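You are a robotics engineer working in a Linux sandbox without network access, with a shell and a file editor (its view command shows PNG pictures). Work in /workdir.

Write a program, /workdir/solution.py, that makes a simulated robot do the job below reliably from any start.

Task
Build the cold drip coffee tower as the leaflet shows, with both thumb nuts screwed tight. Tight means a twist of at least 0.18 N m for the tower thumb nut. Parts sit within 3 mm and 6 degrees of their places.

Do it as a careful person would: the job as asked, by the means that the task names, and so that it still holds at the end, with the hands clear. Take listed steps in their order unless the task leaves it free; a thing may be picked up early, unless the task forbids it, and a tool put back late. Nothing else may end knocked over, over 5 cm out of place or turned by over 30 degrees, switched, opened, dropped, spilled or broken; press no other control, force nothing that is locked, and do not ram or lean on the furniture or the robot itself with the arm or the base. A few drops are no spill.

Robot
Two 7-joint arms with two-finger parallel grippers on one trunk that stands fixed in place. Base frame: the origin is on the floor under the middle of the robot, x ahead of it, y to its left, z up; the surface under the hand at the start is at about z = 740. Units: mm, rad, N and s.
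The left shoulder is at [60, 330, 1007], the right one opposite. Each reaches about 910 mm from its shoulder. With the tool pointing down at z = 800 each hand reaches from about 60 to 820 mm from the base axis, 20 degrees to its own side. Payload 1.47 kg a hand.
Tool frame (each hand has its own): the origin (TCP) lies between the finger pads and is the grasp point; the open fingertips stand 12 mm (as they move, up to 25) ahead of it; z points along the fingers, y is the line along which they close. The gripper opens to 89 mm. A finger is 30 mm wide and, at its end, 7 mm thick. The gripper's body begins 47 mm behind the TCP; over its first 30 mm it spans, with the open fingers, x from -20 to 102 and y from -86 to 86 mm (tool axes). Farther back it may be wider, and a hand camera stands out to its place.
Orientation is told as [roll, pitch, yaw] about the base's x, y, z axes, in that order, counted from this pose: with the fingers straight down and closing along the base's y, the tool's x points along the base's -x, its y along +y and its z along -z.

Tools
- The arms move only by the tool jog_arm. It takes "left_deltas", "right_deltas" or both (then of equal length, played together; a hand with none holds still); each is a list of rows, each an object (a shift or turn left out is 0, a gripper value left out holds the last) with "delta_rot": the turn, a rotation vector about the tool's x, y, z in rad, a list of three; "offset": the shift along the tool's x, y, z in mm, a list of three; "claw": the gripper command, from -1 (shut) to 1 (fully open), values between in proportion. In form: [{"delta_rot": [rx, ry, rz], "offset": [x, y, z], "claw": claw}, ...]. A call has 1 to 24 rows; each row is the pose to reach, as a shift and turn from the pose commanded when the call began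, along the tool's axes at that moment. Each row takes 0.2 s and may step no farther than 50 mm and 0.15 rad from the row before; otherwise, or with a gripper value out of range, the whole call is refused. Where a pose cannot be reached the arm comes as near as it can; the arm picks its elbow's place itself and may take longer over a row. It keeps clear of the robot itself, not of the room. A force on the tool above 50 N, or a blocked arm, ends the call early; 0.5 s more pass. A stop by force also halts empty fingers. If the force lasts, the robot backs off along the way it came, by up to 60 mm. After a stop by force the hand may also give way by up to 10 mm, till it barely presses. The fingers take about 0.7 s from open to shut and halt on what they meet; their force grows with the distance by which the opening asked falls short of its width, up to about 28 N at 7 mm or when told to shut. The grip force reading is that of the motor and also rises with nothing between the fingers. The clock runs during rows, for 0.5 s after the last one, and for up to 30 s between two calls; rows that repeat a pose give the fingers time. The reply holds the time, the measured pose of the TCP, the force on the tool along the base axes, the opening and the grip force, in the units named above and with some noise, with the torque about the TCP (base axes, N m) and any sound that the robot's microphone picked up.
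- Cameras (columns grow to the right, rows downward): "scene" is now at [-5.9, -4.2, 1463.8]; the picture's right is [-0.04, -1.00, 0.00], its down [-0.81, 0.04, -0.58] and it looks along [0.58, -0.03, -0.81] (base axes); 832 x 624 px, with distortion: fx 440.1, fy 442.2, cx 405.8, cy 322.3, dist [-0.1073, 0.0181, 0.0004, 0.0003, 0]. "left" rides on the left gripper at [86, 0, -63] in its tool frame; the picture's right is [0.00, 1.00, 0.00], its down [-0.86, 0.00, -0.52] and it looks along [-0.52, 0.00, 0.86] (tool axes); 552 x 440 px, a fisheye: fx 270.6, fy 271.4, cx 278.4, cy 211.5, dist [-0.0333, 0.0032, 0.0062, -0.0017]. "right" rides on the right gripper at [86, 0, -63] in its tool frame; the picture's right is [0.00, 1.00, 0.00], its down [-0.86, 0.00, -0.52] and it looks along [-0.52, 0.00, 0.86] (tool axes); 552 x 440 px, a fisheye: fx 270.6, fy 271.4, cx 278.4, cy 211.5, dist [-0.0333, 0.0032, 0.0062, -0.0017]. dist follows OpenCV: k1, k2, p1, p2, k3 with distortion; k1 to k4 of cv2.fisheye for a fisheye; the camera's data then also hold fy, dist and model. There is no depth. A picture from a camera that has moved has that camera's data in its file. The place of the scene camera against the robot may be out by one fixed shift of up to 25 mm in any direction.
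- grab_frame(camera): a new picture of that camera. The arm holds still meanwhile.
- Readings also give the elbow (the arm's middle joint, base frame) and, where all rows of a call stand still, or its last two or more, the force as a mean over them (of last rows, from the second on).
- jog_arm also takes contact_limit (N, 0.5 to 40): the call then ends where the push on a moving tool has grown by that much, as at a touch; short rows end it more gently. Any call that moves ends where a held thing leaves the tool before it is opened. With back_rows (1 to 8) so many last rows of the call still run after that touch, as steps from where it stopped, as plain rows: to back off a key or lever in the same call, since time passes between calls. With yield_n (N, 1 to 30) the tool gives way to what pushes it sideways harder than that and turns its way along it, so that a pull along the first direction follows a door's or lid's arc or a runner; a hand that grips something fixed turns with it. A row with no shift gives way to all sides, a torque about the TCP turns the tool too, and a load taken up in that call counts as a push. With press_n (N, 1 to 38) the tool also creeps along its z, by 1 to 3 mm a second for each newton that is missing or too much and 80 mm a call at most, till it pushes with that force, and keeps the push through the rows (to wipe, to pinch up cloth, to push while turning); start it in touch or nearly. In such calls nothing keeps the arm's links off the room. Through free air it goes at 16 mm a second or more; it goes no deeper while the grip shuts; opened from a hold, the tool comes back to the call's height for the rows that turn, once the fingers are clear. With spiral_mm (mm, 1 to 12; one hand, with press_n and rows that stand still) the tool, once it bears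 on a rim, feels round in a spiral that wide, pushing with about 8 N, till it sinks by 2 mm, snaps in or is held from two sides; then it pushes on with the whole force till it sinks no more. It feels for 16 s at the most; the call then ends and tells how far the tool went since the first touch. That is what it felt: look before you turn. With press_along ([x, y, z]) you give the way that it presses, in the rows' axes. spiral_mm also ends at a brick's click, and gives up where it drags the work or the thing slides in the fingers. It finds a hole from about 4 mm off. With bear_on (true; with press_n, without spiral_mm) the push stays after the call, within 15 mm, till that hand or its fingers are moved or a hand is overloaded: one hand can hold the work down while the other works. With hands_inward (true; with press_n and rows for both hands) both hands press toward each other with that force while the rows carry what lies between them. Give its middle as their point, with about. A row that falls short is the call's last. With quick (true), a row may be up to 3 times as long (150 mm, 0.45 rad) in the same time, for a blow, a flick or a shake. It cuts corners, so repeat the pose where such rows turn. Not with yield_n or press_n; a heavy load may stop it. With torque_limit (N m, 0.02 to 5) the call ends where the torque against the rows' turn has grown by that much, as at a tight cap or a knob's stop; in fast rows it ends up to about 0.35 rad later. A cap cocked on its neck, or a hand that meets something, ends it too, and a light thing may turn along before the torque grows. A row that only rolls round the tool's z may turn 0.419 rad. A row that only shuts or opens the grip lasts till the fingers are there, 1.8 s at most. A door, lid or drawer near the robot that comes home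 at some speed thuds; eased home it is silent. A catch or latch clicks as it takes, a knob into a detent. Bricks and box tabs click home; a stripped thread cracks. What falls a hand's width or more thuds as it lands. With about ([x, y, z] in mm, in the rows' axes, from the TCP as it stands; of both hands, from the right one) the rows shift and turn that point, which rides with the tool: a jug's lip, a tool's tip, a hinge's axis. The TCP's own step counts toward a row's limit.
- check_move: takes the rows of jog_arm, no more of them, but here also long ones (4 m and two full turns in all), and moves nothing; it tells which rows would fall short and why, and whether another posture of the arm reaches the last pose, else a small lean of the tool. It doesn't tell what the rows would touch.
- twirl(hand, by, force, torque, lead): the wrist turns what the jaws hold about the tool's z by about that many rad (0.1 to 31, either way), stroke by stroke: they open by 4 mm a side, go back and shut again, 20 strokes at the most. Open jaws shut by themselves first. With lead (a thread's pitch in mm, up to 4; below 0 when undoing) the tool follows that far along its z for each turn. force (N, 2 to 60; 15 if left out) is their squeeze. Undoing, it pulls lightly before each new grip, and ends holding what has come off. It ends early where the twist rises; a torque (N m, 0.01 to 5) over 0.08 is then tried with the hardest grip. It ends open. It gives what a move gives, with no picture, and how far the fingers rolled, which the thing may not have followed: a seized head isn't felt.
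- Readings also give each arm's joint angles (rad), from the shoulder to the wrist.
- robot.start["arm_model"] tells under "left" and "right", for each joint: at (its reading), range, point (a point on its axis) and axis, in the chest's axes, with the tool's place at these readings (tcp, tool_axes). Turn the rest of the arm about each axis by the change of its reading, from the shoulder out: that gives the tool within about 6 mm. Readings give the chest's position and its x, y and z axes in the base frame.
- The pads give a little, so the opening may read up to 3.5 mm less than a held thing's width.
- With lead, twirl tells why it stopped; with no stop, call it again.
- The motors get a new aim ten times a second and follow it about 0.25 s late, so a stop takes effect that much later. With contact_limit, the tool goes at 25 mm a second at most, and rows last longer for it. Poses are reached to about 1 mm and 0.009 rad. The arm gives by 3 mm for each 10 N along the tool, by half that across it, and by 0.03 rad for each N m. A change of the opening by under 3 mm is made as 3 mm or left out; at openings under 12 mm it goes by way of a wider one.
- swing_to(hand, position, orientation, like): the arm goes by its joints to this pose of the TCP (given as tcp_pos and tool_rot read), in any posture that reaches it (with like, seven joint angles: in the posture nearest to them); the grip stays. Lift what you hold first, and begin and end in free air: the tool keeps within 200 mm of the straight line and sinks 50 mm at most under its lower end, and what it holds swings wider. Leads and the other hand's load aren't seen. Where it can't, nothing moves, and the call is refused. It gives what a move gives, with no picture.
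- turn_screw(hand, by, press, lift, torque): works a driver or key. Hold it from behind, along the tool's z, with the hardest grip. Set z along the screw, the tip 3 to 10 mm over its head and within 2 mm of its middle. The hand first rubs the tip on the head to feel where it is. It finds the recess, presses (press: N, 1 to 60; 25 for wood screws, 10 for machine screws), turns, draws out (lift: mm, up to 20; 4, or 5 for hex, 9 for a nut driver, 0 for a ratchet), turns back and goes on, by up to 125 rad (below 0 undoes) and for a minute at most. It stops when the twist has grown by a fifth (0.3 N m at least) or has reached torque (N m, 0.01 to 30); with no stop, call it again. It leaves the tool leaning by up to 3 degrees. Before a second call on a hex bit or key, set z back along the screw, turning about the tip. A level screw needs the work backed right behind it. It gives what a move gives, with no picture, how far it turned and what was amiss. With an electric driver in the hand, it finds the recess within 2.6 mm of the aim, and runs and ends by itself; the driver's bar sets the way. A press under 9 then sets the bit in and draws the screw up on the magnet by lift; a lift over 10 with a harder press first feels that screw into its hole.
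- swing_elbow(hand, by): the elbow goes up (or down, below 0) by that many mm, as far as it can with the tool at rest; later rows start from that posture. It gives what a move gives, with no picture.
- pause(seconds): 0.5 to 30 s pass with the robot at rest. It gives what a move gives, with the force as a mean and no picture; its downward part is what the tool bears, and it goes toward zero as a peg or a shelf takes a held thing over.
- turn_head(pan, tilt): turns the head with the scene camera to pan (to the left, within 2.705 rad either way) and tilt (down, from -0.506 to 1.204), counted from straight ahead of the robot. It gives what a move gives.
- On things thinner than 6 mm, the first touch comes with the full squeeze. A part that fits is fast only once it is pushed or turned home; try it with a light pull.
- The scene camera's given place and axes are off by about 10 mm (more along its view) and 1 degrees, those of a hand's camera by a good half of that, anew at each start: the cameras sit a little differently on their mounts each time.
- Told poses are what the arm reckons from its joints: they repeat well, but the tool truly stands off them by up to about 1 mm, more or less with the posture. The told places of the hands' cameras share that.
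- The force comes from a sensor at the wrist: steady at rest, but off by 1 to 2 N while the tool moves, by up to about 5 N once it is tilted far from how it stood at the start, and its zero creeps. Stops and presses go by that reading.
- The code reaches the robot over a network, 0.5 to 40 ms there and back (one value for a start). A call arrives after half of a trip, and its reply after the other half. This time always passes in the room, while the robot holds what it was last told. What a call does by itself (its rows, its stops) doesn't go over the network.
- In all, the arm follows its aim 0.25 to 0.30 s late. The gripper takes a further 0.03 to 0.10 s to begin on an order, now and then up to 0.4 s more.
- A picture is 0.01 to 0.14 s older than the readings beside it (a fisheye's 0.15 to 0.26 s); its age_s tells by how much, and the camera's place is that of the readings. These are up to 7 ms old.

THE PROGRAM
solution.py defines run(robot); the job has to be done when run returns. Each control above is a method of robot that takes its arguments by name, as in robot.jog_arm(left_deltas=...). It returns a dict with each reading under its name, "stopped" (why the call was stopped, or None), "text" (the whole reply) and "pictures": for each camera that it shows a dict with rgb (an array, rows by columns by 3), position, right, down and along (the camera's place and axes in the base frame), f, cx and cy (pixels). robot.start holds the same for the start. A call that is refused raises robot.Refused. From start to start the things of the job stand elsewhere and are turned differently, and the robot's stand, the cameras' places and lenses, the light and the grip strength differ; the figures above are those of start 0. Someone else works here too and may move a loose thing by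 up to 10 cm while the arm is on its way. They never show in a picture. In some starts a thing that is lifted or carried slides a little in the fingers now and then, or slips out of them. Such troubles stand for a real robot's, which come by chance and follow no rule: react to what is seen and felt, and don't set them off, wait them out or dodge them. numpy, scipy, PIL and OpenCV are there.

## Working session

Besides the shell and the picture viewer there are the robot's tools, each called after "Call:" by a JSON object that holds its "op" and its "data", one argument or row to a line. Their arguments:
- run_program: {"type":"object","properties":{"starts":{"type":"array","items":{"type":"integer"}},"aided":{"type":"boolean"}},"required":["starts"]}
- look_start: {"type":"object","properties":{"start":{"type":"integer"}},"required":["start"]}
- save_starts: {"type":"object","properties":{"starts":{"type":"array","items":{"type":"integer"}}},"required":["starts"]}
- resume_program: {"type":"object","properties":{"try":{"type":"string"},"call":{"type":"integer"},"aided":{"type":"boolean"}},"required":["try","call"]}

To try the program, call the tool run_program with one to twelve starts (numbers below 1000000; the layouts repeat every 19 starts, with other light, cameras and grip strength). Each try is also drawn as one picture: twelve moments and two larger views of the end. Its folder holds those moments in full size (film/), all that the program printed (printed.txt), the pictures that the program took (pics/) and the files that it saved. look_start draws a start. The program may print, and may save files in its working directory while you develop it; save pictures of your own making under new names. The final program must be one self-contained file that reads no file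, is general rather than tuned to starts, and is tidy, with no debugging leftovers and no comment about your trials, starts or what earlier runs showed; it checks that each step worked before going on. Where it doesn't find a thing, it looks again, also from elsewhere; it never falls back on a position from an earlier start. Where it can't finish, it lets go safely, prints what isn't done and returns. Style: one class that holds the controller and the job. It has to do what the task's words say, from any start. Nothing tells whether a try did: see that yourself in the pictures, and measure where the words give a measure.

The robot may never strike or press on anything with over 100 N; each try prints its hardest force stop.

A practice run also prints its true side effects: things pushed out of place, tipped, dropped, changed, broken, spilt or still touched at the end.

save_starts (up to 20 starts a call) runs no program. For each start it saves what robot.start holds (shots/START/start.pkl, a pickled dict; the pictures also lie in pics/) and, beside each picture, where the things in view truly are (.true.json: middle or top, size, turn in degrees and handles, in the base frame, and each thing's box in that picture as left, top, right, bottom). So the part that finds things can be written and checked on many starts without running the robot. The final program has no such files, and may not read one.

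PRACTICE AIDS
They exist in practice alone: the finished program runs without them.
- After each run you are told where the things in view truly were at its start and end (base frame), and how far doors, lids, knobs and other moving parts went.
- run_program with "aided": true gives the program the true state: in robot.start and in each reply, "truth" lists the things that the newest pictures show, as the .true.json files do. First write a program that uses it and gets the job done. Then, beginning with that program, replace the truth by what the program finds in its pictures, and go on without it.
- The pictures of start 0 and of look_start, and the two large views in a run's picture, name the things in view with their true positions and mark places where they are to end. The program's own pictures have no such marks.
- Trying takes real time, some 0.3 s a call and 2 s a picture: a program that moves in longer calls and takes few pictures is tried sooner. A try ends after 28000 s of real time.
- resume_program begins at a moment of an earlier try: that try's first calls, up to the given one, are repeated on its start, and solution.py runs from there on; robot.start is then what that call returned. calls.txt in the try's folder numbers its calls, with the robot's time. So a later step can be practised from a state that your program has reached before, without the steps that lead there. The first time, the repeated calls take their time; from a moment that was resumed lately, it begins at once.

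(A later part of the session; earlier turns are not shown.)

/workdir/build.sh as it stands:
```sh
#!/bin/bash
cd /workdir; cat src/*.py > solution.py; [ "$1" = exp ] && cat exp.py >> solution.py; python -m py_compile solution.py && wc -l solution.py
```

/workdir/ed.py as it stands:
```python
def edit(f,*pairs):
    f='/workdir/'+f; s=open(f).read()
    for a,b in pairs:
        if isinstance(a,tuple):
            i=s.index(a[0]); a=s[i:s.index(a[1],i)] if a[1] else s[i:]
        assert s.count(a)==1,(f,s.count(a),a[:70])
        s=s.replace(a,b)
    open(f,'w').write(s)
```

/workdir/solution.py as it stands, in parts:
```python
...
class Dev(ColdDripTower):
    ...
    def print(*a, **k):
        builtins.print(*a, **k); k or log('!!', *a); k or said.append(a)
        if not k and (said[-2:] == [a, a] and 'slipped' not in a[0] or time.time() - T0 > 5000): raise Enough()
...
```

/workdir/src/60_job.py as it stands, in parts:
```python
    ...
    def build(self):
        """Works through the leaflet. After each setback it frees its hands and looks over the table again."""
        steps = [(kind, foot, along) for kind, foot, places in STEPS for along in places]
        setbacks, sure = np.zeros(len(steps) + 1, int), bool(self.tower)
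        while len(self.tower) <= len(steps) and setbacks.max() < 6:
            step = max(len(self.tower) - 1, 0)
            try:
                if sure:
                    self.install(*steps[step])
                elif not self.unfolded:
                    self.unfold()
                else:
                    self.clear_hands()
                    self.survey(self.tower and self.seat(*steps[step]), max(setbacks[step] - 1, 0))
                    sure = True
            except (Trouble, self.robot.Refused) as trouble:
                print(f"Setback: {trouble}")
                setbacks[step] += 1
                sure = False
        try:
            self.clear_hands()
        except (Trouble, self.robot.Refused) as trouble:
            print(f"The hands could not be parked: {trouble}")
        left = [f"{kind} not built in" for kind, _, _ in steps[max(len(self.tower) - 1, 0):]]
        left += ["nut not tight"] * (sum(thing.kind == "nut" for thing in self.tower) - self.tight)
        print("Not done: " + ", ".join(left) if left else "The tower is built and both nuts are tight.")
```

```bash
cd /workdir && cat src/35_find.py
```

```text
    # ------------------------------------------------------------------ finding things

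    def colour_volume(self, views, images, layers):
        """For each voxel over the table, the share of the views that show each colour of their images there."""
        x, y = np.meshgrid(*[np.arange(a, b, VOXEL, dtype=np.float32) for a, b in zip(*AREA)], indexing="ij")
        volume = np.zeros((images[0].shape[2] - 1,) + x.shape + (layers,), np.float16)
        for layer in range(layers):
            grid = np.dstack([x, y, np.full_like(x, self.table + VOXEL * (layer + 0.5))])
            total = sum(self.sample(image, self.project(view, grid)) / np.float32(255) for view, image in zip(views, images))
            volume[..., layer] = np.moveaxis(total[..., :-1] / np.maximum(total[..., -1:], min(2.5, len(views))), 2, 0)
        return volume

    def silhouettes(self, view, things, grow):
        """One where things, each grown by that much, cover the picture."""
        covered = np.zeros(view.rgb.shape[:2], np.uint8)
        for thing in things:
            for solid in thing.solids + grow * np.array([0, 0, 0, 1, 1, 1, 0]):
                pixels = self.project(view, self.skin(solid[None], 12.0) @ thing.R.T + thing.p)
                cv2.fillConvexPoly(covered, cv2.convexHull(np.int32(pixels)), 1)
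        return covered

    def rest_pose(self, kind, tilt, yaw):
        """A thing of that kind lying at that tilt on the plane z = 0, with its middle over the origin."""
        thing = self.thing(kind, np.zeros(3), self.turn(UP * yaw) @ self.turn([0, np.radians(tilt), 0]))
        thing.p -= np.r_[self.middle(thing)[:2], self.lowest(thing)]
        return thing

    def lowest(self, thing):
        centre, axes, half, is_round = self.gather([thing])
        up = np.abs(axes[:, 2])
        sideways = np.where(is_round, np.hypot(up[:, 0], up[:, 1]) * half[:, 0], (up[:, :2] * half[:, :2]).sum(1))
        return (centre[:, 2] - sideways - up[:, 2] * half[:, 2]).min()

    def stencil(self, kind, tilt, yaw):
        """Voxels, counted from the spot that it rests on, inside a thing and in a shell around it."""
        if (kind, tilt, yaw) not in self.stencils:
            voxels = np.mgrid[-14:15, -14:15, 0:LAYERS].reshape(3, -1).T
            gap = self.distance((voxels + [0, 0, 0.5]) * VOXEL, [self.rest_pose(kind, tilt, yaw)])
            order = np.random.default_rng(0).permutation
            self.stencils[kind, tilt, yaw] = order(voxels[gap < -0.5])[:160], order(voxels[(gap > 3) & (gap < 9)])[:240]
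        return self.stencils[kind, tilt, yaw]

    def floor(self, spots, but=None):
        """Height of what a part would stand on at these spots: the table, or a flat thing that lies on it."""
        height = np.full(len(spots), self.table)
        for thing in self.things:
            *_, length, width, half_height, is_round = thing.solids[0]
            if not is_round and thing is not but and thing not in self.tower[1:]:
                local = (spots[:, :2] - thing.p[:2]) @ thing.R[:2, :2]
                height[(np.abs(local) < [length, width]).all(1)] = self.table + 2 * half_height
        return height

    def edge_scores(self, thing, shifts, views):
        """How well the edges of the views follow a thing's outline when it is moved by each of the shifts."""
        total, count = np.zeros(len(shifts)), 30
        for view in views:
            points, pixels, normals = self.seen_edges(view, [thing], [], 7.0)
            if len(points):
                total += self.alignment(view, self.project(view, np.float32(points + shifts[:, None])), normals).sum(1)
                count += len(points)
        return total / count

    def round_guesses(self, kind, tilts, views, volume, lift=0.0):
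        """Poses at which a round part matches a patch of its colour and the edges around it."""
        shape, guesses = SHAPES[kind], []
        volume = np.pad(np.float32(volume[COLOUR_INDEX[shape.colour]]), ((14, 14), (14, 14), (0, 6)))
        stride, flat = np.array(volume.strides) // volume.itemsize, volume.ravel()
        patches, count = ndimage.label(ndimage.uniform_filter(volume, 3).max(2)[14:-14, 14:-14] > 0.3)
        for cells in (np.argwhere(patches == i + 1) for i in range(count)):
            spots = AREA[0] + cells * VOXEL
            cells, spots = cells[self.over_table(spots, 0)], spots[self.over_table(spots, 0)]
            spots = np.c_[spots, np.maximum(self.floor(spots), self.table + lift)]
            first = (cells + 14) @ stride[:2] + np.round((spots[:, 2] - self.table) / VOXEL).astype(int)
            for tilt in tilts if len(cells) > 4 else ():
                yaws = np.arange(0, np.pi if kind in REVERSIBLE else 2 * np.pi, np.pi / 18) if tilt % 180 else [0.0]
                scores = np.zeros((len(yaws), len(cells)))
                for yaw, score in zip(yaws, scores):
                    inside, shell = (flat[first[:, None] + voxels @ stride].mean(1) for voxels in self.stencil(kind, tilt, yaw))
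                    likely = (inside > 0.3) & (inside > shell + 0.05)
                    if likely.any():
                        thing = self.rest_pose(kind, tilt, yaw)
                        thing.p += spots[likely].mean(0)
                        shifts = spots[likely] - spots[likely].mean(0)
                        score[likely] = (inside - shell)[likely] / 2 + self.edge_scores(thing, shifts, self.best_views(thing, views, 7))
                for _ in range(shape.count):
                    i, j = np.unravel_index(scores.argmax(), scores.shape)
                    if scores[i, j] > 0.3:
                        guesses.append(self.rest_pose(kind, tilt, yaws[i]))
                        guesses[-1].p += spots[j]
                        guesses[-1].score = scores[i, j]
                        scores[:, np.linalg.norm(spots - spots[j], axis=1) < 20] = 0
        return sorted(guesses, key=lambda thing: -thing.score)[:2 * shape.count + len(tilts)]

    def flat_guesses(self, kind, views):
        """Poses at which the top face of an oblong thing matches edges and colour at its height."""
        shape = SHAPES[kind]
        length, width, half_height = shape.solids[0, 3:6]
        x, y = np.meshgrid(*[np.arange(a, b, 2, dtype=np.float32) for a, b in zip(*AREA)])
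        grid = np.dstack([x, y, np.full_like(x, self.table + 2 * half_height)])
        total = np.zeros(x.shape + (4,), np.float32)
        for view in views:
            pixels = self.project(view, grid)
            colour, free = self.sample(self.colours(view)[..., [COLOUR_INDEX[shape.colour], -1]], pixels).transpose(2, 0, 1) / 255
            edges = self.edge_field(cv2.GaussianBlur(self.sample(view.smooth, pixels), (0, 0), 0.8), 4.0)
            total += np.dstack([edges * free[..., None], colour, free])
        field = total[..., :3] / np.maximum(total[..., 3:], min(2.5, len(views)))
        u, v = np.meshgrid(*[np.arange(-124, 125, 2.0)] * 2)
        yaws, scores, guesses = np.zeros(x.shape), np.full(x.shape, -1.0), []
        for yaw in np.arange(0, np.pi, np.pi / 60):
            along, across = np.abs(u * np.cos(yaw) + v * np.sin(yaw)) - length, np.abs(v * np.cos(yaw) - u * np.sin(yaw)) - width
            ends, sides = (np.abs(along) < 1.5) & (across < -2), (np.abs(across) < 1.5) & (along < -2)
            rim, face = ends / ends.sum() * 0.3 - sides / sides.sum() * 0.7, np.maximum(along, across) < 0
            kernels = rim * np.cos(2 * yaw), rim * np.sin(2 * yaw), 0.5 * face / face.sum()
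            score = sum(cv2.filter2D(field[..., i], -1, kernels[i], borderType=cv2.BORDER_CONSTANT) for i in range(3))
            yaws[score > scores], scores = yaw, np.maximum(score, scores)
        for _ in range(shape.count + 3):
            i = np.unravel_index(scores.argmax(), scores.shape)
            guesses.append(self.thing(kind, [x[i], y[i], self.table], self.turn(UP * yaws[i])))
            scores[np.hypot(x - x[i], y - y[i]) < 25] = -1
        return guesses

    def stray_guesses(self, kind, views):
        """Poses, at any lean and height, at which a part fills a patch of its colour that no known thing accounts for."""
        shape, guesses = SHAPES[kind], []
        alike = [thing for thing in self.things if SHAPES[thing.kind].colour == shape.colour]
        images = [self.colours(view)[..., [COLOUR_INDEX[shape.colour], -1]] * (1 - self.silhouettes(view, alike, 1.5))[..., None] for view in views]
        volume = np.float32(self.colour_volume(views, images, 72)[0])
        smooth = ndimage.uniform_filter(volume, 3)
        cells = np.argwhere(smooth > 0.15)
        spots = np.r_[AREA[0], self.table + VOXEL / 2] + cells * VOXEL
        ceiling = self.table + np.where(np.linalg.norm((spots - self.tower[0].p)[:, :2], axis=1) < 130, 300, 110)
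        if len(cells):
            taken = (self.gap(spots + 20 * UP, [], 20.0) < 5) | (self.distance(spots, self.things, 10.0) < 4)
            smooth[tuple(cells[taken | ~self.over_table(spots, 0) | (spots[:, 2] > ceiling)].T)] = 0
        for _ in range(3):
            peak = np.unravel_index(smooth.argmax(), smooth.shape)
            if smooth[peak] > 0.25:
                patches = ndimage.label(smooth > 0.65 * smooth[peak])[0]
                guesses += self.fillings(kind, volume, np.argwhere(patches == patches[peak]).mean(0))
                smooth[ndimage.binary_dilation(patches == patches[peak], iterations=6)] = 0
        for thing in guesses + guesses:
            self.loosen(thing, views)
        return [thing for thing in sorted(guesses, key=lambda thing: -thing.score)[:40] if self.plausible(thing)][:3]

    def fillings(self, kind, volume, cell):
        """Poses, climbed to from all sides, in which a part fills the colour volume around a cell."""
        shape, rng, poses = SHAPES[kind], np.random.default_rng(0), []
        cloud = rng.uniform(-1, 1, (20000, 3)) * (np.r_[shape.solids[:, 3:5].max(0), shape.height / 2] + 9)
        gap = self.distance(cloud, [self.thing(kind, -UP * shape.height / 2, np.eye(3))])
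        cloud = np.vstack([cloud[gap < -0.5][:100], cloud[(gap > 3) & (gap < 9)][:100]]).T / VOXEL
        stout = 1.4 < shape.height / shape.radius < 2.8
        for R in Rotation.random(40, rng).as_matrix():
            middle = cell
            for spread in np.outer(np.linspace(1, 0.1, 10), np.arange(60) > 0)[..., None]:
                turns = self.turn(rng.normal(0, 0.06 if stout else 0.4, (60, 3)) * spread) @ R
                middles = middle + rng.normal(0, 2, (60, 3)) * spread
                share = ndimage.map_coordinates(volume, (turns @ cloud + middles[..., None]).transpose(1, 0, 2), order=1)
                best = (share[:, :100].sum(1) - share[:, 100:].sum(1)).argmax()
                R, middle = turns[best], middles[best]
            poses.append(self.thing(kind, np.r_[AREA[0], self.table + VOXEL / 2] + middle * VOXEL - R[:, 2] * shape.height / 2, R))
        return poses

    def measure(self, thing, views, shift, reaches):
        """Fits a loose thing to the views, free to move as it can on its support. Gives its edges' support."""
        others, views = self.others(thing), self.best_views(thing, views, 7)
        tipped = np.hypot(*thing.R[:2, 2]) > 0.03
        frame = self.turn(UP * np.arctan2(thing.R[1, 2], thing.R[0, 2]))
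        turn = 0.03 * shift if tipped or not thing.solids[0, 6] else 1e-4
        self.fit([thing], views, [1e-4, 0.015 * shift if tipped else 1e-4, turn, shift, shift, 0.15 * shift], reaches, others, frame)
        return self.support([thing], views, others)[0]

    def loosen(self, thing, views):
        """Lets a thing take any lean and height where the views speak for it, as when it has fallen on another."""
        trial, others = self.copy(thing), self.others(thing)
        views = self.best_views(thing, views, 7)
        self.fit([trial], views, [0.15, 0.15, 0.1, 6, 6, 8], (7, 5, 4, 3, 2, 1.5), others)
        trial.score = self.support([trial], views, others)[0]
        if trial.score > thing.score + 0.05 and self.lowest(trial) > self.table - 4:
            thing.p, thing.R, thing.score = trial.p, trial.R, trial.score

    def parting(self, thing, others):
        """How near a thing comes to the others, up to 60 mm."""
        return self.distance(self.skin(thing.solids, 6.0) @ thing.R.T + thing.p, others).min()

    def plausible(self, thing):
        """Whether a thing would be borne by something, and neither reach well into a known one nor lie in the clutter."""
        def inside(a, b):
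            points = self.skin(a.solids, 8.0) @ a.R.T + a.p
            return (self.distance(np.vstack([points, (points + self.middle(a)) / 2]), [b], 10.0) < -2.5).mean() > 0.08
        near = [other for other in self.others(thing) if np.linalg.norm(other.p - thing.p) < 260]
        return ((self.lowest(thing) < self.table + 26 or self.parting(thing, near) < 4)
                and self.gap(self.middle(thing)[None] + 20 * UP, [], 20.0)[0] > 0
                and not any(inside(thing, other) or inside(other, thing) for other in near))

    def bluer_on_top(self, thing, views):
        """Whether the upper end of a glass looks bluer than the lower one, as it does when that is its floor."""
        disc, leads = self.skin(np.array([cylinder(20, 0, 0)]), 4.0), []
        ends = np.stack([disc, disc + UP * SHAPES[thing.kind].height]) @ thing.R.T + thing.p
        for view in self.best_views(thing, views, 9):
            red, _, blue = np.log(self.sample(view.smooth, self.project(view, ends)) + 8).transpose(2, 0, 1)
            leads.append(np.diff((blue - red).mean(1)))
        return len(leads) > 0 and np.median(leads) > 0

    def adopt(self, guesses, views, least):
        """Takes over, best first, the guesses at missing things whose edges have at least that support in the views."""
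        def merit(thing):
            refuted = any(other.kind == thing.kind and np.linalg.norm(self.middle(other) - self.middle(thing)) < 12 for other in self.refuted)
            far = min(np.linalg.norm((thing.p - arm.points[0])[:2]) for arm in self.arms.values()) > 850
            return thing.score + 0.03 * (thing.R[2, 2] > 0.99) - 0.1 * far - 0.3 * refuted

        if self.tower:
            guesses += [self.flipped(thing) for thing in guesses if thing.sided and thing.solids[0, 6]]
        for thing in guesses:
            thing.score = self.measure(thing, views, 4.0, (4, 3, 2))
            if self.tower:
                self.loosen(thing, views)
        for thing in sorted(guesses, key=merit, reverse=True):
            if self.missing(thing.kind) and self.plausible(thing) and self.measure(thing, views, 2.0, (2, 1.5)) > least:
                if thing.kind == "beaker" and self.bluer_on_top(thing, views):
                    self.flip(thing)
                self.things.append(thing)

    def find(self, views):
        """Adds to the known things those that are missing and that the views show."""
        def missing(is_round):
            return [kind for kind, shape in SHAPES.items() if self.missing(kind) and shape.solids[0, 6] == is_round]

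        def strays(kind):
            return self.stray_guesses(kind, views) if self.tower and SHAPES[kind].band else []

        volume = self.colour_volume(views, [self.colours(view) for view in views], LAYERS)
        if self.top is None:
            self.top = self.table_edges(np.float32(volume[COLOUR_INDEX["table"], :, :, 0]))
        self.adopt([thing for kind in missing(False) for thing in self.flat_guesses(kind, views) + strays(kind)], views, 0.38)
        if not self.tower:
            self.adopt([thing for kind in missing(True) for thing in self.round_guesses(kind, [0], views, volume)], views, 0.45)
        self.adopt([thing for kind in missing(True)
                    for thing in self.round_guesses(kind, (0,) + SHAPES[kind].rests, views, volume) + strays(kind)], views, 0.3)
        self.adopt([thing for kind in missing(True) for lift in (11, 22)
                    for thing in self.round_guesses(kind, [0], views, volume, lift)], views, 0.38)

    def map_clutter(self, views):
        """Maps what else stands on the table: the space around its foot that no clear sight line passes through."""
        voxels = np.float32(CLUTTER_LOW + self.table * UP + CLUTTER_STEP * np.moveaxis(np.mgrid[:60, :168, :28], 0, -1))
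        sights = np.zeros(voxels.shape[:3])
        for view in views:
            clear = (self.colours(view)[..., COLOUR_INDEX["table"]] > 100) | self.silhouettes(view, self.things, 4.0)
            clear = cv2.morphologyEx(clear, cv2.MORPH_OPEN, np.ones((7, 7))) * (self.colours(view)[..., -1] / np.float32(255))
            sights += self.sample(clear, self.project(view, voxels.reshape(len(voxels), -1, 3))).reshape(sights.shape)
        solid = sights < 0.8
        feet = solid[..., :2].all(2) & self.over_table(voxels[:, :, 0].reshape(-1, 3), 25).reshape(solid.shape[:2])
        solid &= (ndimage.distance_transform_edt(~ndimage.binary_opening(feet, np.ones((3, 3)))) * CLUTTER_STEP < 90)[..., None]
        solid &= ~self.before_leaflet(voxels)
        solid = np.pad(ndimage.binary_opening(solid, np.ones((2, 2, 2))), ((0, 0), (0, 0), (0, 8)))
        if solid.any():
            self.clutter = (ndimage.distance_transform_edt(~solid) - 0.5) * CLUTTER_STEP

    def before_leaflet(self, points):
        """Which points lie in front of the leaflet: the plane that holds most of the features above the table."""
        marks = self.features[(np.abs(self.features - [750, 0, self.table + 170]) < [300, 700, 150]).all(1)]
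        on_plane = np.zeros(len(marks), bool)
        for a, b, c in marks[np.random.default_rng(0).integers(len(marks), size=(300, 3))] if len(marks) else ():
            trial = np.cross(b - a, c - a)
            if abs(trial[0]) > 0.6 * np.linalg.norm(trial):
                trial /= -np.sign(trial[0]) * np.linalg.norm(trial)
                if (np.abs((marks - a) @ trial) < 4).sum() > on_plane.sum():
                    on_plane, origin, normal = np.abs((marks - a) @ trial) < 4, a, trial
        if on_plane.sum() < 60:
            return np.zeros(points.shape[:-1], bool)
        return ((points - origin) @ normal > 4) & (np.abs(points[..., 1] - np.median(marks[on_plane, 1])) < 340)

    @staticmethod
    def table_edges(share):
        """The left, near and right edge of the table as outward normal and offset: where its colour ends along a line."""
        share = ndimage.gaussian_filter(np.pad(share, 4), 1.0)
        spots = AREA[0] + VOXEL * (np.indices(share.shape).reshape(2, -1).T - 4)
        slopes, edges = np.stack(np.gradient(share), -1).reshape(-1, 2), []
        for side in np.pi / 2 * np.arange(1, 4):
            lines = []
            for angle in side + np.linspace(-0.2, 0.2, 41):
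                normal = np.array([np.cos(angle), np.sin(angle)])
                drops = np.bincount(np.int32((spots @ normal + 2000) / VOXEL + 0.5), -slopes @ normal)
                lines.append((drops.max(), *normal, 2000 - VOXEL * drops.argmax()))
            edges.append(max(lines)[1:])
        return np.array(edges)

    def over_table(self, spots, margin):
        """Which spots lie that far inside the edges of the table."""
        return (spots[:, :2] @ self.top[:, :2].T + self.top[:, 2]).max(1) < -margin

    def refute(self, thing):
        """Forgets a thing, and makes it less likely to be taken to be in that place again."""
        self.things.remove(thing)
        self.refuted.append(thing)

    def known(self, kind):
        return [thing for thing in self.things if thing.kind == kind]

    def others(self, *things):
        """The known things besides these and the load."""
        return [other for other in self.things if other not in things and not (self.load and other is self.load.thing)]

    def loose(self, kind=None):
        """The things, or those of one kind, that are neither held nor part of the tower."""
        return [thing for thing in self.others(*self.tower) if kind in (None, thing.kind)]

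    def missing(self, kind):
        return SHAPES[kind].count - len(self.known(kind))
```

```bash
cd /workdir && cat src/50_plan.py
```

```text
    # ------------------------------------------------------------------ planning

    def grasps(self, kind):
        """Ways to hold a part: its place and axes in the tool frame, and how much worse than the best that way is."""
        radius, z0, z1 = SHAPES[kind].band
        tip, grasps = self.fingertip(2 * radius), []
        shifts = (0,) if SHAPES[kind].solids[0, 6] else (0, 15, -15, 30, -30, 50, -50, 70, -70)
        for tilt in np.radians((0, 12, -12, 24, -24, 35, -35, 45, -45, 55, -55)):
            R = self.axes([0, 0, 0, 0, tilt, 0]).T
            for across in (10, 4, -3, -6) if tilt else (0,):
                lowest = z0 + 2.2 + (15 - across) * abs(np.sin(tilt))
                heights = {max(lowest, z1 - depth) for depth in ((20, 38) if z1 - z0 > 14 else (14, 5))}
                for height, shift in itertools.product(heights, shifts):
                    touching = min(z1 - height, (15 + across) / (abs(np.sin(tilt)) + 1e-6))
                    if touching > 0.28 * min(z1 - z0, 14):
                        penalty = 4 * abs(tilt) + 0.5 * (tilt < 0) + 10 / touching + 0.03 * (abs(shift) + abs(across) + z1 - height)
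                        p = np.array([across * np.sign(tilt), 0, tip]) - R @ [shift, 0, height]
                        grasps.append(Record(p=p, R=R, tilt=tilt, width=2 * radius, penalty=penalty))
        return sorted(grasps, key=lambda grasp: grasp.penalty)

    def makeshift_grasps(self, part):
        """Ways to take a fallen part from any side, by its widest wall or by its two ends; the firmest first."""
        solids, grasps = SHAPES[part.kind].solids, []
        _, _, middle, radius, _, half, _ = solids[solids[:, 3].argmax()]
        sides = [(self.axes([0, 0, 0, 0, tilt, 0]).T, 2 * radius, half * UP) for tilt in np.radians(np.arange(-180, 180, 10))]
        if part.kind in REVERSIBLE and abs(part.R[2, 2]) < 0.5:
            sides += [(np.array([[0, -s, 0], [0, 0, s], [-1, 0, 0.0]]), 2 * half, np.array([radius, 0, 0])) for s in (-1, 1)]
        for (R, width, contact), across, depth in itertools.product(sides, (0, 5, -5, 9, -9, 11.2, -11.2, 12.5, -12.5), (1.5, 3, 7, 14)):
            for along in (0, 0.6, -0.6) if contact[2] > 15 else (0,):
                line = [across, 0, -depth] + np.outer(np.linspace(-1, 1, 41) - along, R @ contact)
                touching = 2 * contact.sum() * (np.abs(line - [0, 0, -15.5]) < 14.9).all(1).mean()
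                if touching > 4:
                    penalty = 10 / min(touching, 20) + 3 / depth + 0.06 * abs(across) + abs(along) + 2 * (contact[0] > 0)
                    p = [across, 0, self.fingertip(width) - depth] - R @ (middle * UP + along * contact)
                    grasps.append(Record(p=p, R=R, tilt=np.arccos(-R[2, 2]), width=width, penalty=penalty))
        return sorted(self.off_table(grasps, part), key=lambda grasp: grasp.penalty)

    def off_table(self, grasps, thing):
        """Those of the grasps with which the hand stays off the table, around a thing in this pose."""
        def clear(grasp):
            poses = self.holding("left", grasp, thing, self.spins(thing)[::7])
            poses = poses[np.abs(poses[:, 4]) < STEEPEST]
            return len(poses) and self.room(poses, grasp.width, []).min(1).max() > 0
        return filter(clear, grasps)

    def spins(self, thing):
        """The turns about its own axis at which a thing can be taken."""
        if not thing.solids[0, 6]:
            return np.array([0, np.pi])
        if abs(thing.R[2, 2]) < 0.98:
            level = np.arctan2(thing.R[2, 1], thing.R[2, 0])
            return level + np.add.outer([0, np.pi], [0, -0.1, 0.1, -0.25, 0.25, -0.45, 0.45]).ravel()
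        return np.arange(0, 2 * np.pi, np.pi / 16)

    def holding(self, hand, grasp, thing, spins):
        """Poses of the tool that hold a thing with this grasp, at each of the spins."""
        R = thing.R @ self.turn(np.outer(spins, UP)) @ grasp.R.T
        return self.pose_of(hand, thing.p - R @ grasp.p, R)

    def rate(self, hand, poses, rise, checks):
        """What it costs to come down that far onto poses; infinite where the arm or the hand has no room.

        checks: pairs of an opening and the bodies that the hand has to clear with it.
        """
        wrists = poses[:, :3] - 270 * self.axes(poses)[:, :, 2]
        fine = np.linalg.norm(wrists - self.arms[hand].points[1], axis=1) < LONGEST_STRETCH + 110
        fine &= np.abs(poses[:, 4]) < STEEPEST
        cost, spare = np.zeros(len(poses)), np.full((len(poses), 3), np.inf)
        for i, (height, (opening, bodies)) in enumerate(itertools.product(np.arange(0, rise, 13.0), checks)):
            if fine.any():
                spare[fine] = np.minimum(spare[fine], self.room(self.raised(poses[fine], height), opening, bodies))
                fine &= spare.min(1) > 0
            if fine.any() and i == 0:
                cost[fine] = self.strain(hand, np.vstack([poses[fine], self.raised(poses[fine], rise)]), bodies).reshape(2, -1).max(0)
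                fine &= np.isfinite(cost)
        return np.where(fine, cost + 0.12 * np.maximum(8 - spare, 0).sum(1), np.inf)

    def takes(self, hand, grasp, part):
        """The poses that take a part with a grasp, and their costs, for each way up that it may have and each opening."""
        bodies, spins = self.obstacles(hand, part), self.spins(part)
        for stance, (extra, slack) in itertools.product([self.copy(part)] + [self.flipped(part)] * (not part.sided), ((0, 18), (1, 9))):
            poses, opening = self.holding(hand, grasp, stance, spins), min(grasp.width + slack, FULLY_OPEN)
            cost = extra + 0.3 * np.abs(poses[:, 5]) + self.rate(hand, poses, HOVER, [(grasp.width, bodies), (opening, bodies + [part])])
            if np.isfinite(cost).any():
                yield Record(stance=stance, opening=opening, spins=spins, poses=poses, cost=cost)

    def usable(self, grasps, part):
        """Those of the grasps with which a hand can take a part from where it is."""
        return (grasp for grasp in grasps if any(any(self.takes(hand, grasp, part)) for hand in SIDE))

    def plan(self, parts, seat, grasps=None):
        """The best way to take one of the parts to a seat with one grasp, or None."""
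        queue, order, rise = [], itertools.count(), seat.entry - seat.p[2] + GAP

        def expand(hand, grasp):
            bodies = self.obstacles(hand, parts[0] if len(parts) == 1 else None)
            places = self.holding(hand, grasp, seat, self.spins(seat))
            placing = self.rate(hand, places, rise, [(grasp.width, bodies), (min(grasp.width + RELEASE, FULLY_OPEN), bodies + [seat])])
            for part in parts if np.isfinite(placing).any() else ():
                for take in self.takes(hand, grasp, part):
                    yaws = take.poses[:, 3, None]
                    cost = take.cost[:, None] + placing + 0.1 * np.abs(yaws - places[:, 3])
                    for _ in range(3):
                        i, j = np.unravel_index(cost.argmin(), cost.shape)
                        if np.isfinite(cost[i, j]):
                            heapq.heappush(queue, (grasp.penalty + cost[i, j] - (self.lowest(part) > self.table + 5), next(order), Record(
                                hand=hand, grasp=grasp, part=part, stance=take.stance, spin=take.spins[i], opening=take.opening,
                                pick=take.poses[i], place=places[j], rise=rise)))
                        cost[(np.abs(yaws - yaws[i]) < 0.5) & (np.abs(places[:, 3] - places[j, 3]) < 0.5)] = np.inf

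        for grasp, hand in itertools.product(self.grasps(seat.kind) if grasps is None else grasps, SIDE):
            if not (seat.kind == "nut" and seat.holder and grasp.tilt):
                heapq.heappush(queue, (grasp.penalty + 1.5, next(order), (hand, grasp)))
        tests = 0
        while queue and tests < 25:
            entry = heapq.heappop(queue)[2]
            if isinstance(entry, tuple):
                expand(*entry)
            elif self.workable(entry):
                return entry
            else:
                tests += 1
        return None

    def workable(self, plan):
        """Whether there are free ways to a plan's part and on to its seat, and the arm gets along them."""
        hand, hover = plan.hand, self.raised(plan.pick, HOVER)
        load = Record(thing=plan.part, p=plan.grasp.p, R=plan.grasp.R)
        there = self.route(hand, self.pose(hand), hover, self.width(hand), self.obstacles(hand))
        on = there and self.route(hand, hover, self.raised(plan.place, plan.rise), plan.grasp.width, self.obstacles(hand, plan.part), load)
        return bool(on) and self.can_follow(hand, there + [plan.pick, hover] + on + [plan.place])

    def seat(self, kind, foot, along):
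        """A part's place in the tower, with the thing that takes it and the height at which it enters."""
        base = self.tower[0]
        holder = base if kind in ON_RODS else [thing for thing in self.tower if thing.kind not in ("post", "nut")][-1]
        seat = self.thing(kind, holder.p + holder.R @ [along, 0, 0], base.R)
        seat.p[2] = self.table + foot + THREAD_LENGTH * (kind == "nut")
        seat.holder, seat.foot, seat.along = holder, foot, along
        seat.entry = self.table + ROD_TOP if kind in ON_RODS else seat.p[2] + SHAPES[kind].plug
        return seat

    def free_spots(self, part, keep_off=()):
        """Places on the table at which a part can be set down, roomy ones near it and near the middle first."""
        is_round = part.solids[0, 6]
        bodies = self.others(part) + list(keep_off)
        tower = Record(solids=np.array([box(-120, 120, -75, 75, 0, 50)]), p=self.tower[0].p, R=self.tower[0].R)
        grid = np.array(list(itertools.product(range(280, 661, 20), range(-560, 561, 20), [0] if is_round else np.arange(6) * np.pi / 6)))
        reach = np.multiply.outer([0] if is_round else [-65, -30, 0, 30, 65], np.c_[np.cos(grid[:, 2]), np.sin(grid[:, 2])])
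        points = np.pad(grid[:, :2] + reach, ((0, 0), (0, 0), (0, 1)), constant_values=self.table + 8)
        room = self.distance(points, bodies + [tower], 110.0).min(0) - SHAPES[part.kind].band[0]
        room = np.minimum(room, 2 * self.gap(points + 60 * UP, [], 60.0).min(0) - 50)
        room[~self.over_table(points.reshape(-1, 3), 60).reshape(points.shape[:2]).all(0)] = 0
        cost = 0.3 * np.linalg.norm(grid[:, :2] - [440, 0.4 * part.p[1]], axis=1) - 3 * np.minimum(room, 55)
        cost[room < 22] = np.inf
        for _ in range(12):
            x, y, yaw = best = grid[cost.argmin()]
            if np.isfinite(cost.min()):
                spot = self.thing(part.kind, [x, y, self.table], self.turn(UP * yaw))
                spot.holder, spot.entry = None, self.table + HOVER - GAP
                yield spot
            cost[np.linalg.norm((grid - best) * [1, 1, 100], axis=1) < 70] = np.inf

    def leaning(self, part, spots, tilt):
        """Seats in which a part touches the table at that tilt in degrees, at each of the spots and facing all ways."""
        for spot, yaw in itertools.product(spots, np.pi / 4 * np.array([2, 6, 3, 5, 1, 7, 4, 0])):
            seat = self.rest_pose(part.kind, tilt, yaw)
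            seat.p += spot.p
            seat.holder, seat.entry, seat.spot = None, seat.p[2] + HOVER - GAP, spot
            if self.parting(seat, self.others(part)) > 18:
                yield seat

    def plan_from(self, stand, part, seat):
        """The plan that would take a part to a seat if it stood like that."""
        pose = part.p, part.R
        part.p, part.R = stand.p, stand.R
        plan = self.plan([part], seat)
        part.p, part.R = pose
        return plan

    def plan_righting(self, part):
        """A plan and a seat with which a fallen part comes to stand, or else to lie where that is easier; or None."""
        all_grasps, spots = self.makeshift_grasps(part), list(itertools.islice(self.free_spots(part), 5))
        for tilt in LEANS.get(part.kind, (90,)) + (self.tilt(part),) * int(self.tilt(part) > 120):
            seats = list(self.leaning(part, spots, tilt))
            grasps = seats and list(itertools.islice(self.usable(self.off_table(all_grasps, seats[0]), part), 30))
            for seat in seats:
                plan = self.plan([part], seat, grasps)
                if plan and (not 80 < tilt < 100 or self.plan_from(seat, part, seat.spot)):
                    return plan, seat
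        return None

    def riders(self, plate):
        """The loose things that stand on a plate."""
        return [thing for thing in self.others(plate, *self.tower) if self.lowest(thing) > self.table + 4 and self.parting(thing, [plate]) < 4]

    def ready(self, part):
        """Whether a part may go straight to its seat. Which end of the beaker is open shows only once it stands."""
        return not (part.kind == "plate" and self.riders(part) or part.kind == "beaker" and self.tilt(part) > 10)

    def plan_rake(self, plate):
        """The hand and the ends of the longest free stroke that draws a far plate toward the robot by its far side, or None."""
        hand = min(SIDE, key=lambda hand: np.linalg.norm(plate.p - self.arms[hand].points[0]))
        outward = (plate.p - self.arms[hand].points[0]) * [1, 1, 0]
        away, bodies = plate.R[:, 1] * np.sign(plate.R[:, 1] @ outward), self.obstacles(hand, plate)
        askew, tilts = np.array(list(itertools.product(np.linspace(-1, 1, 9), (0.25, -0.25, 0.4, -0.4, 0.6, -0.6)))).T
        R = self.axes(np.c_[np.zeros((len(tilts), 3)), np.arctan2(away[1], away[0]) + askew + np.pi * (tilts < 0), tilts, 0 * tilts])
        corner = np.r_[(plate.p + away * (SHAPES["plate"].band[0] + 17))[:2], self.table + 3]
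        starts = self.pose_of(hand, corner - R[:, :, 0] * 15 * np.sign(tilts)[:, None] - R[:, :, 2] * self.fingertip(0), R)
        cost = np.abs(askew) + self.rate(hand, starts, HOVER, [(0, bodies + [plate])])
        plan, stroke = None, np.r_[away, 0, 0, 0]
        for length in range(10, 91, 10) if away @ outward > 450 else ():
            cost += self.rate(hand, starts - (length + 10) * stroke, HOVER, [(0, bodies)]) / 9
            if not np.isfinite(cost.min()) or self.parting(self.thing("plate", plate.p - length * away, plate.R), bodies) < 10:
                break
            plan = Record(hand=hand, start=starts[cost.argmin()], end=starts[cost.argmin()] - (length + 10) * stroke)
        return plan

    def shifted(self, things, place, yaw):
        """Copies of things, moved along with the base to that place and yaw."""
        base = self.tower[0]
        turn = self.turn(UP * yaw) @ base.R.T
        return [self.thing(thing.kind, turn @ (thing.p - base.p) + np.r_[place[:2], base.p[2]], turn @ thing.R) for thing in things]

    def in_reach(self, base, margin=0.0):
        """Whether an upright tool gets onto both rods of a base, as it has to for the nuts."""
        rods = base.p + np.outer([-ROD_X, ROD_X], base.R[:, 0])
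        reach = np.min([np.linalg.norm(rods[:, :2] - arm.points[0, :2], axis=1) for arm in self.arms.values()], 0)
        return reach.max() < NUT_REACH - margin

    def pulls(self):
        """Ways to bring the base within reach by one of its rods, short and unhindered ones first.

        The base may keep its yaw or swing in behind the rod like a trailer, so both need room.
        """
        base, pulls = self.tower[0], []
        yaw, outline = self.yaw(base), self.skin(base.solids[:1], 10.0)
        for along, angle in itertools.product((-ROD_X, ROD_X), np.radians(np.arange(-90, 91, 15))):
            direction, swept = self.turn(UP * (yaw + angle))[:, 0] * np.sign(along), []
            for length in range(20, 301, 20):
                for turn in (0, angle - 2 * np.arctan(np.tan(angle / 2) * np.exp(-length / TRAIL))):
                    place = base.p + along * base.R[:, 0] + length * direction - along * self.turn(UP * (yaw + turn))[:, 0]
                    swept += self.shifted([base], place, yaw + turn)
                if all(self.in_reach(end, 12.0) for end in swept[-2:]):
                    points = np.vstack([outline @ body.R.T + body.p for body in swept])
                    blockers = [thing for thing in self.loose() if self.distance(points, [thing], 15.0).min() < 8]
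                    if (self.over_table(points, 10).all() and self.gap(points + 25 * UP, [], 20.0).min() > 8
                            and all(SHAPES[thing.kind].band for thing in blockers)):
                        cost = length + 100 * abs(turn) + sum(250 + 200 * (thing.kind in ("nozzle", "plate")) for thing in blockers)
                        pulls.append(Record(cost=cost, along=along, shift=length * direction, swept=swept, blockers=blockers))
                    break
        return sorted(pulls, key=lambda pull: pull.cost)

    def plan_pull(self, pull):
        """The hand and the pose with which to take the rod for a pull, or None."""
        rod, options = self.seat("post", SLAB, pull.along), []
        rise, spins = rod.entry - rod.p[2] - 20, self.spins(rod)
        for hand, grasp in itertools.product(SIDE, [grasp for grasp in self.grasps("post") if grasp.tilt > 0.55][:6]):
            poses = self.holding(hand, grasp, rod, spins)
            others = [body for body in self.obstacles(hand) if all(body is not thing for thing in self.tower + pull.blockers)]
            cost = grasp.penalty + self.rate(hand, poses, rise, [(38, others + self.tower)])
            for end in pull.swept[-2:]:
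                cost += self.rate(hand, poses + np.r_[pull.shift, 0, 0, 0], rise, [(38, others + self.shifted(self.tower, end.p, self.yaw(end)))]) / 2
            for share in np.linspace(0, 1, len(pull.swept) // 2 + 1):
                cost[self.room(poses + np.r_[share * pull.shift, 0, 0, 0], 38, others).min(1) < 0] = np.inf
            options.append(Record(cost=cost.min(), hand=hand, pose=poses[cost.argmin()], rise=rise))
        best = min(options, key=lambda option: option.cost)
        return best if np.isfinite(best.cost) else None
```

```bash
cd /workdir && python - <<'EOF'
from ed import edit
edit('src/60_job.py',
 ('''        setbacks, sure = np.zeros(len(steps) + 1, int), bool(self.tower)
''','''        setbacks, sure = np.zeros(len(steps) + 1, int), False
        mishaps = Trouble, self.robot.Refused, ValueError, IndexError
'''),
 ('''            except (Trouble, self.robot.Refused) as trouble:
                print(f"Setback: {trouble}")''','''            except mishaps as trouble:
                print(f"Setback: {trouble}")'''),
 ('''        except (Trouble, self.robot.Refused) as trouble:
            print(f"The hands could not be parked''','''        except mishaps as trouble:
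            print(f"The hands could not be parked'''))
EOF
./build.sh && tail -40 solution.py && grep -n "open(\|pickle\|truth\|print(" solution.py; python -m pyflakes solution.py 2>&1 | head; cp solution.py final_026.py
```

```text
1851 solution.py

    def unfold(self):
        """Takes both arms from where they start to where they park."""
        self.unfolded = True
        for hand in SIDE:
            self.lift(hand, self.table + PARK[2] - self.pose(hand)[2])
        for hand in SIDE:
            self.swing(hand, self.sided(hand, PARK))

    def build(self):
        """Works through the leaflet. After each setback it frees its hands and looks over the table again."""
        steps = [(kind, foot, along) for kind, foot, places in STEPS for along in places]
        setbacks, sure = np.zeros(len(steps) + 1, int), False
        mishaps = Trouble, self.robot.Refused, ValueError, IndexError
        while len(self.tower) <= len(steps) and setbacks.max() < 6:
            step = max(len(self.tower) - 1, 0)
            try:
                if sure:
                    self.install(*steps[step])
                elif not self.unfolded:
                    self.unfold()
                else:
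                    self.clear_hands()
                    self.survey(self.tower and self.seat(*steps[step]), max(setbacks[step] - 1, 0))
                    sure = True
            except mishaps as trouble:
                print(f"Setback: {trouble}")
                setbacks[step] += 1
                sure = False
        try:
            self.clear_hands()
        except mishaps as trouble:
            print(f"The hands could not be parked: {trouble}")
        left = [f"{kind} not built in" for kind, _, _ in steps[max(len(self.tower) - 1, 0):]]
        left += ["nut not tight"] * (sum(thing.kind == "nut" for thing in self.tower) - self.tight)
        print("Not done: " + ", ".join(left) if left else "The tower is built and both nuts are tight.")


def run(robot):
    ColdDripTower(robot).build()
1838:                print(f"Setback: {trouble}")
1844:            print(f"The hands could not be parked: {trouble}")
1847:        print("Not done: " + ", ".join(left) if left else "The tower is built and both nuts are tight.")
python3.13: No module named pyflakes
```

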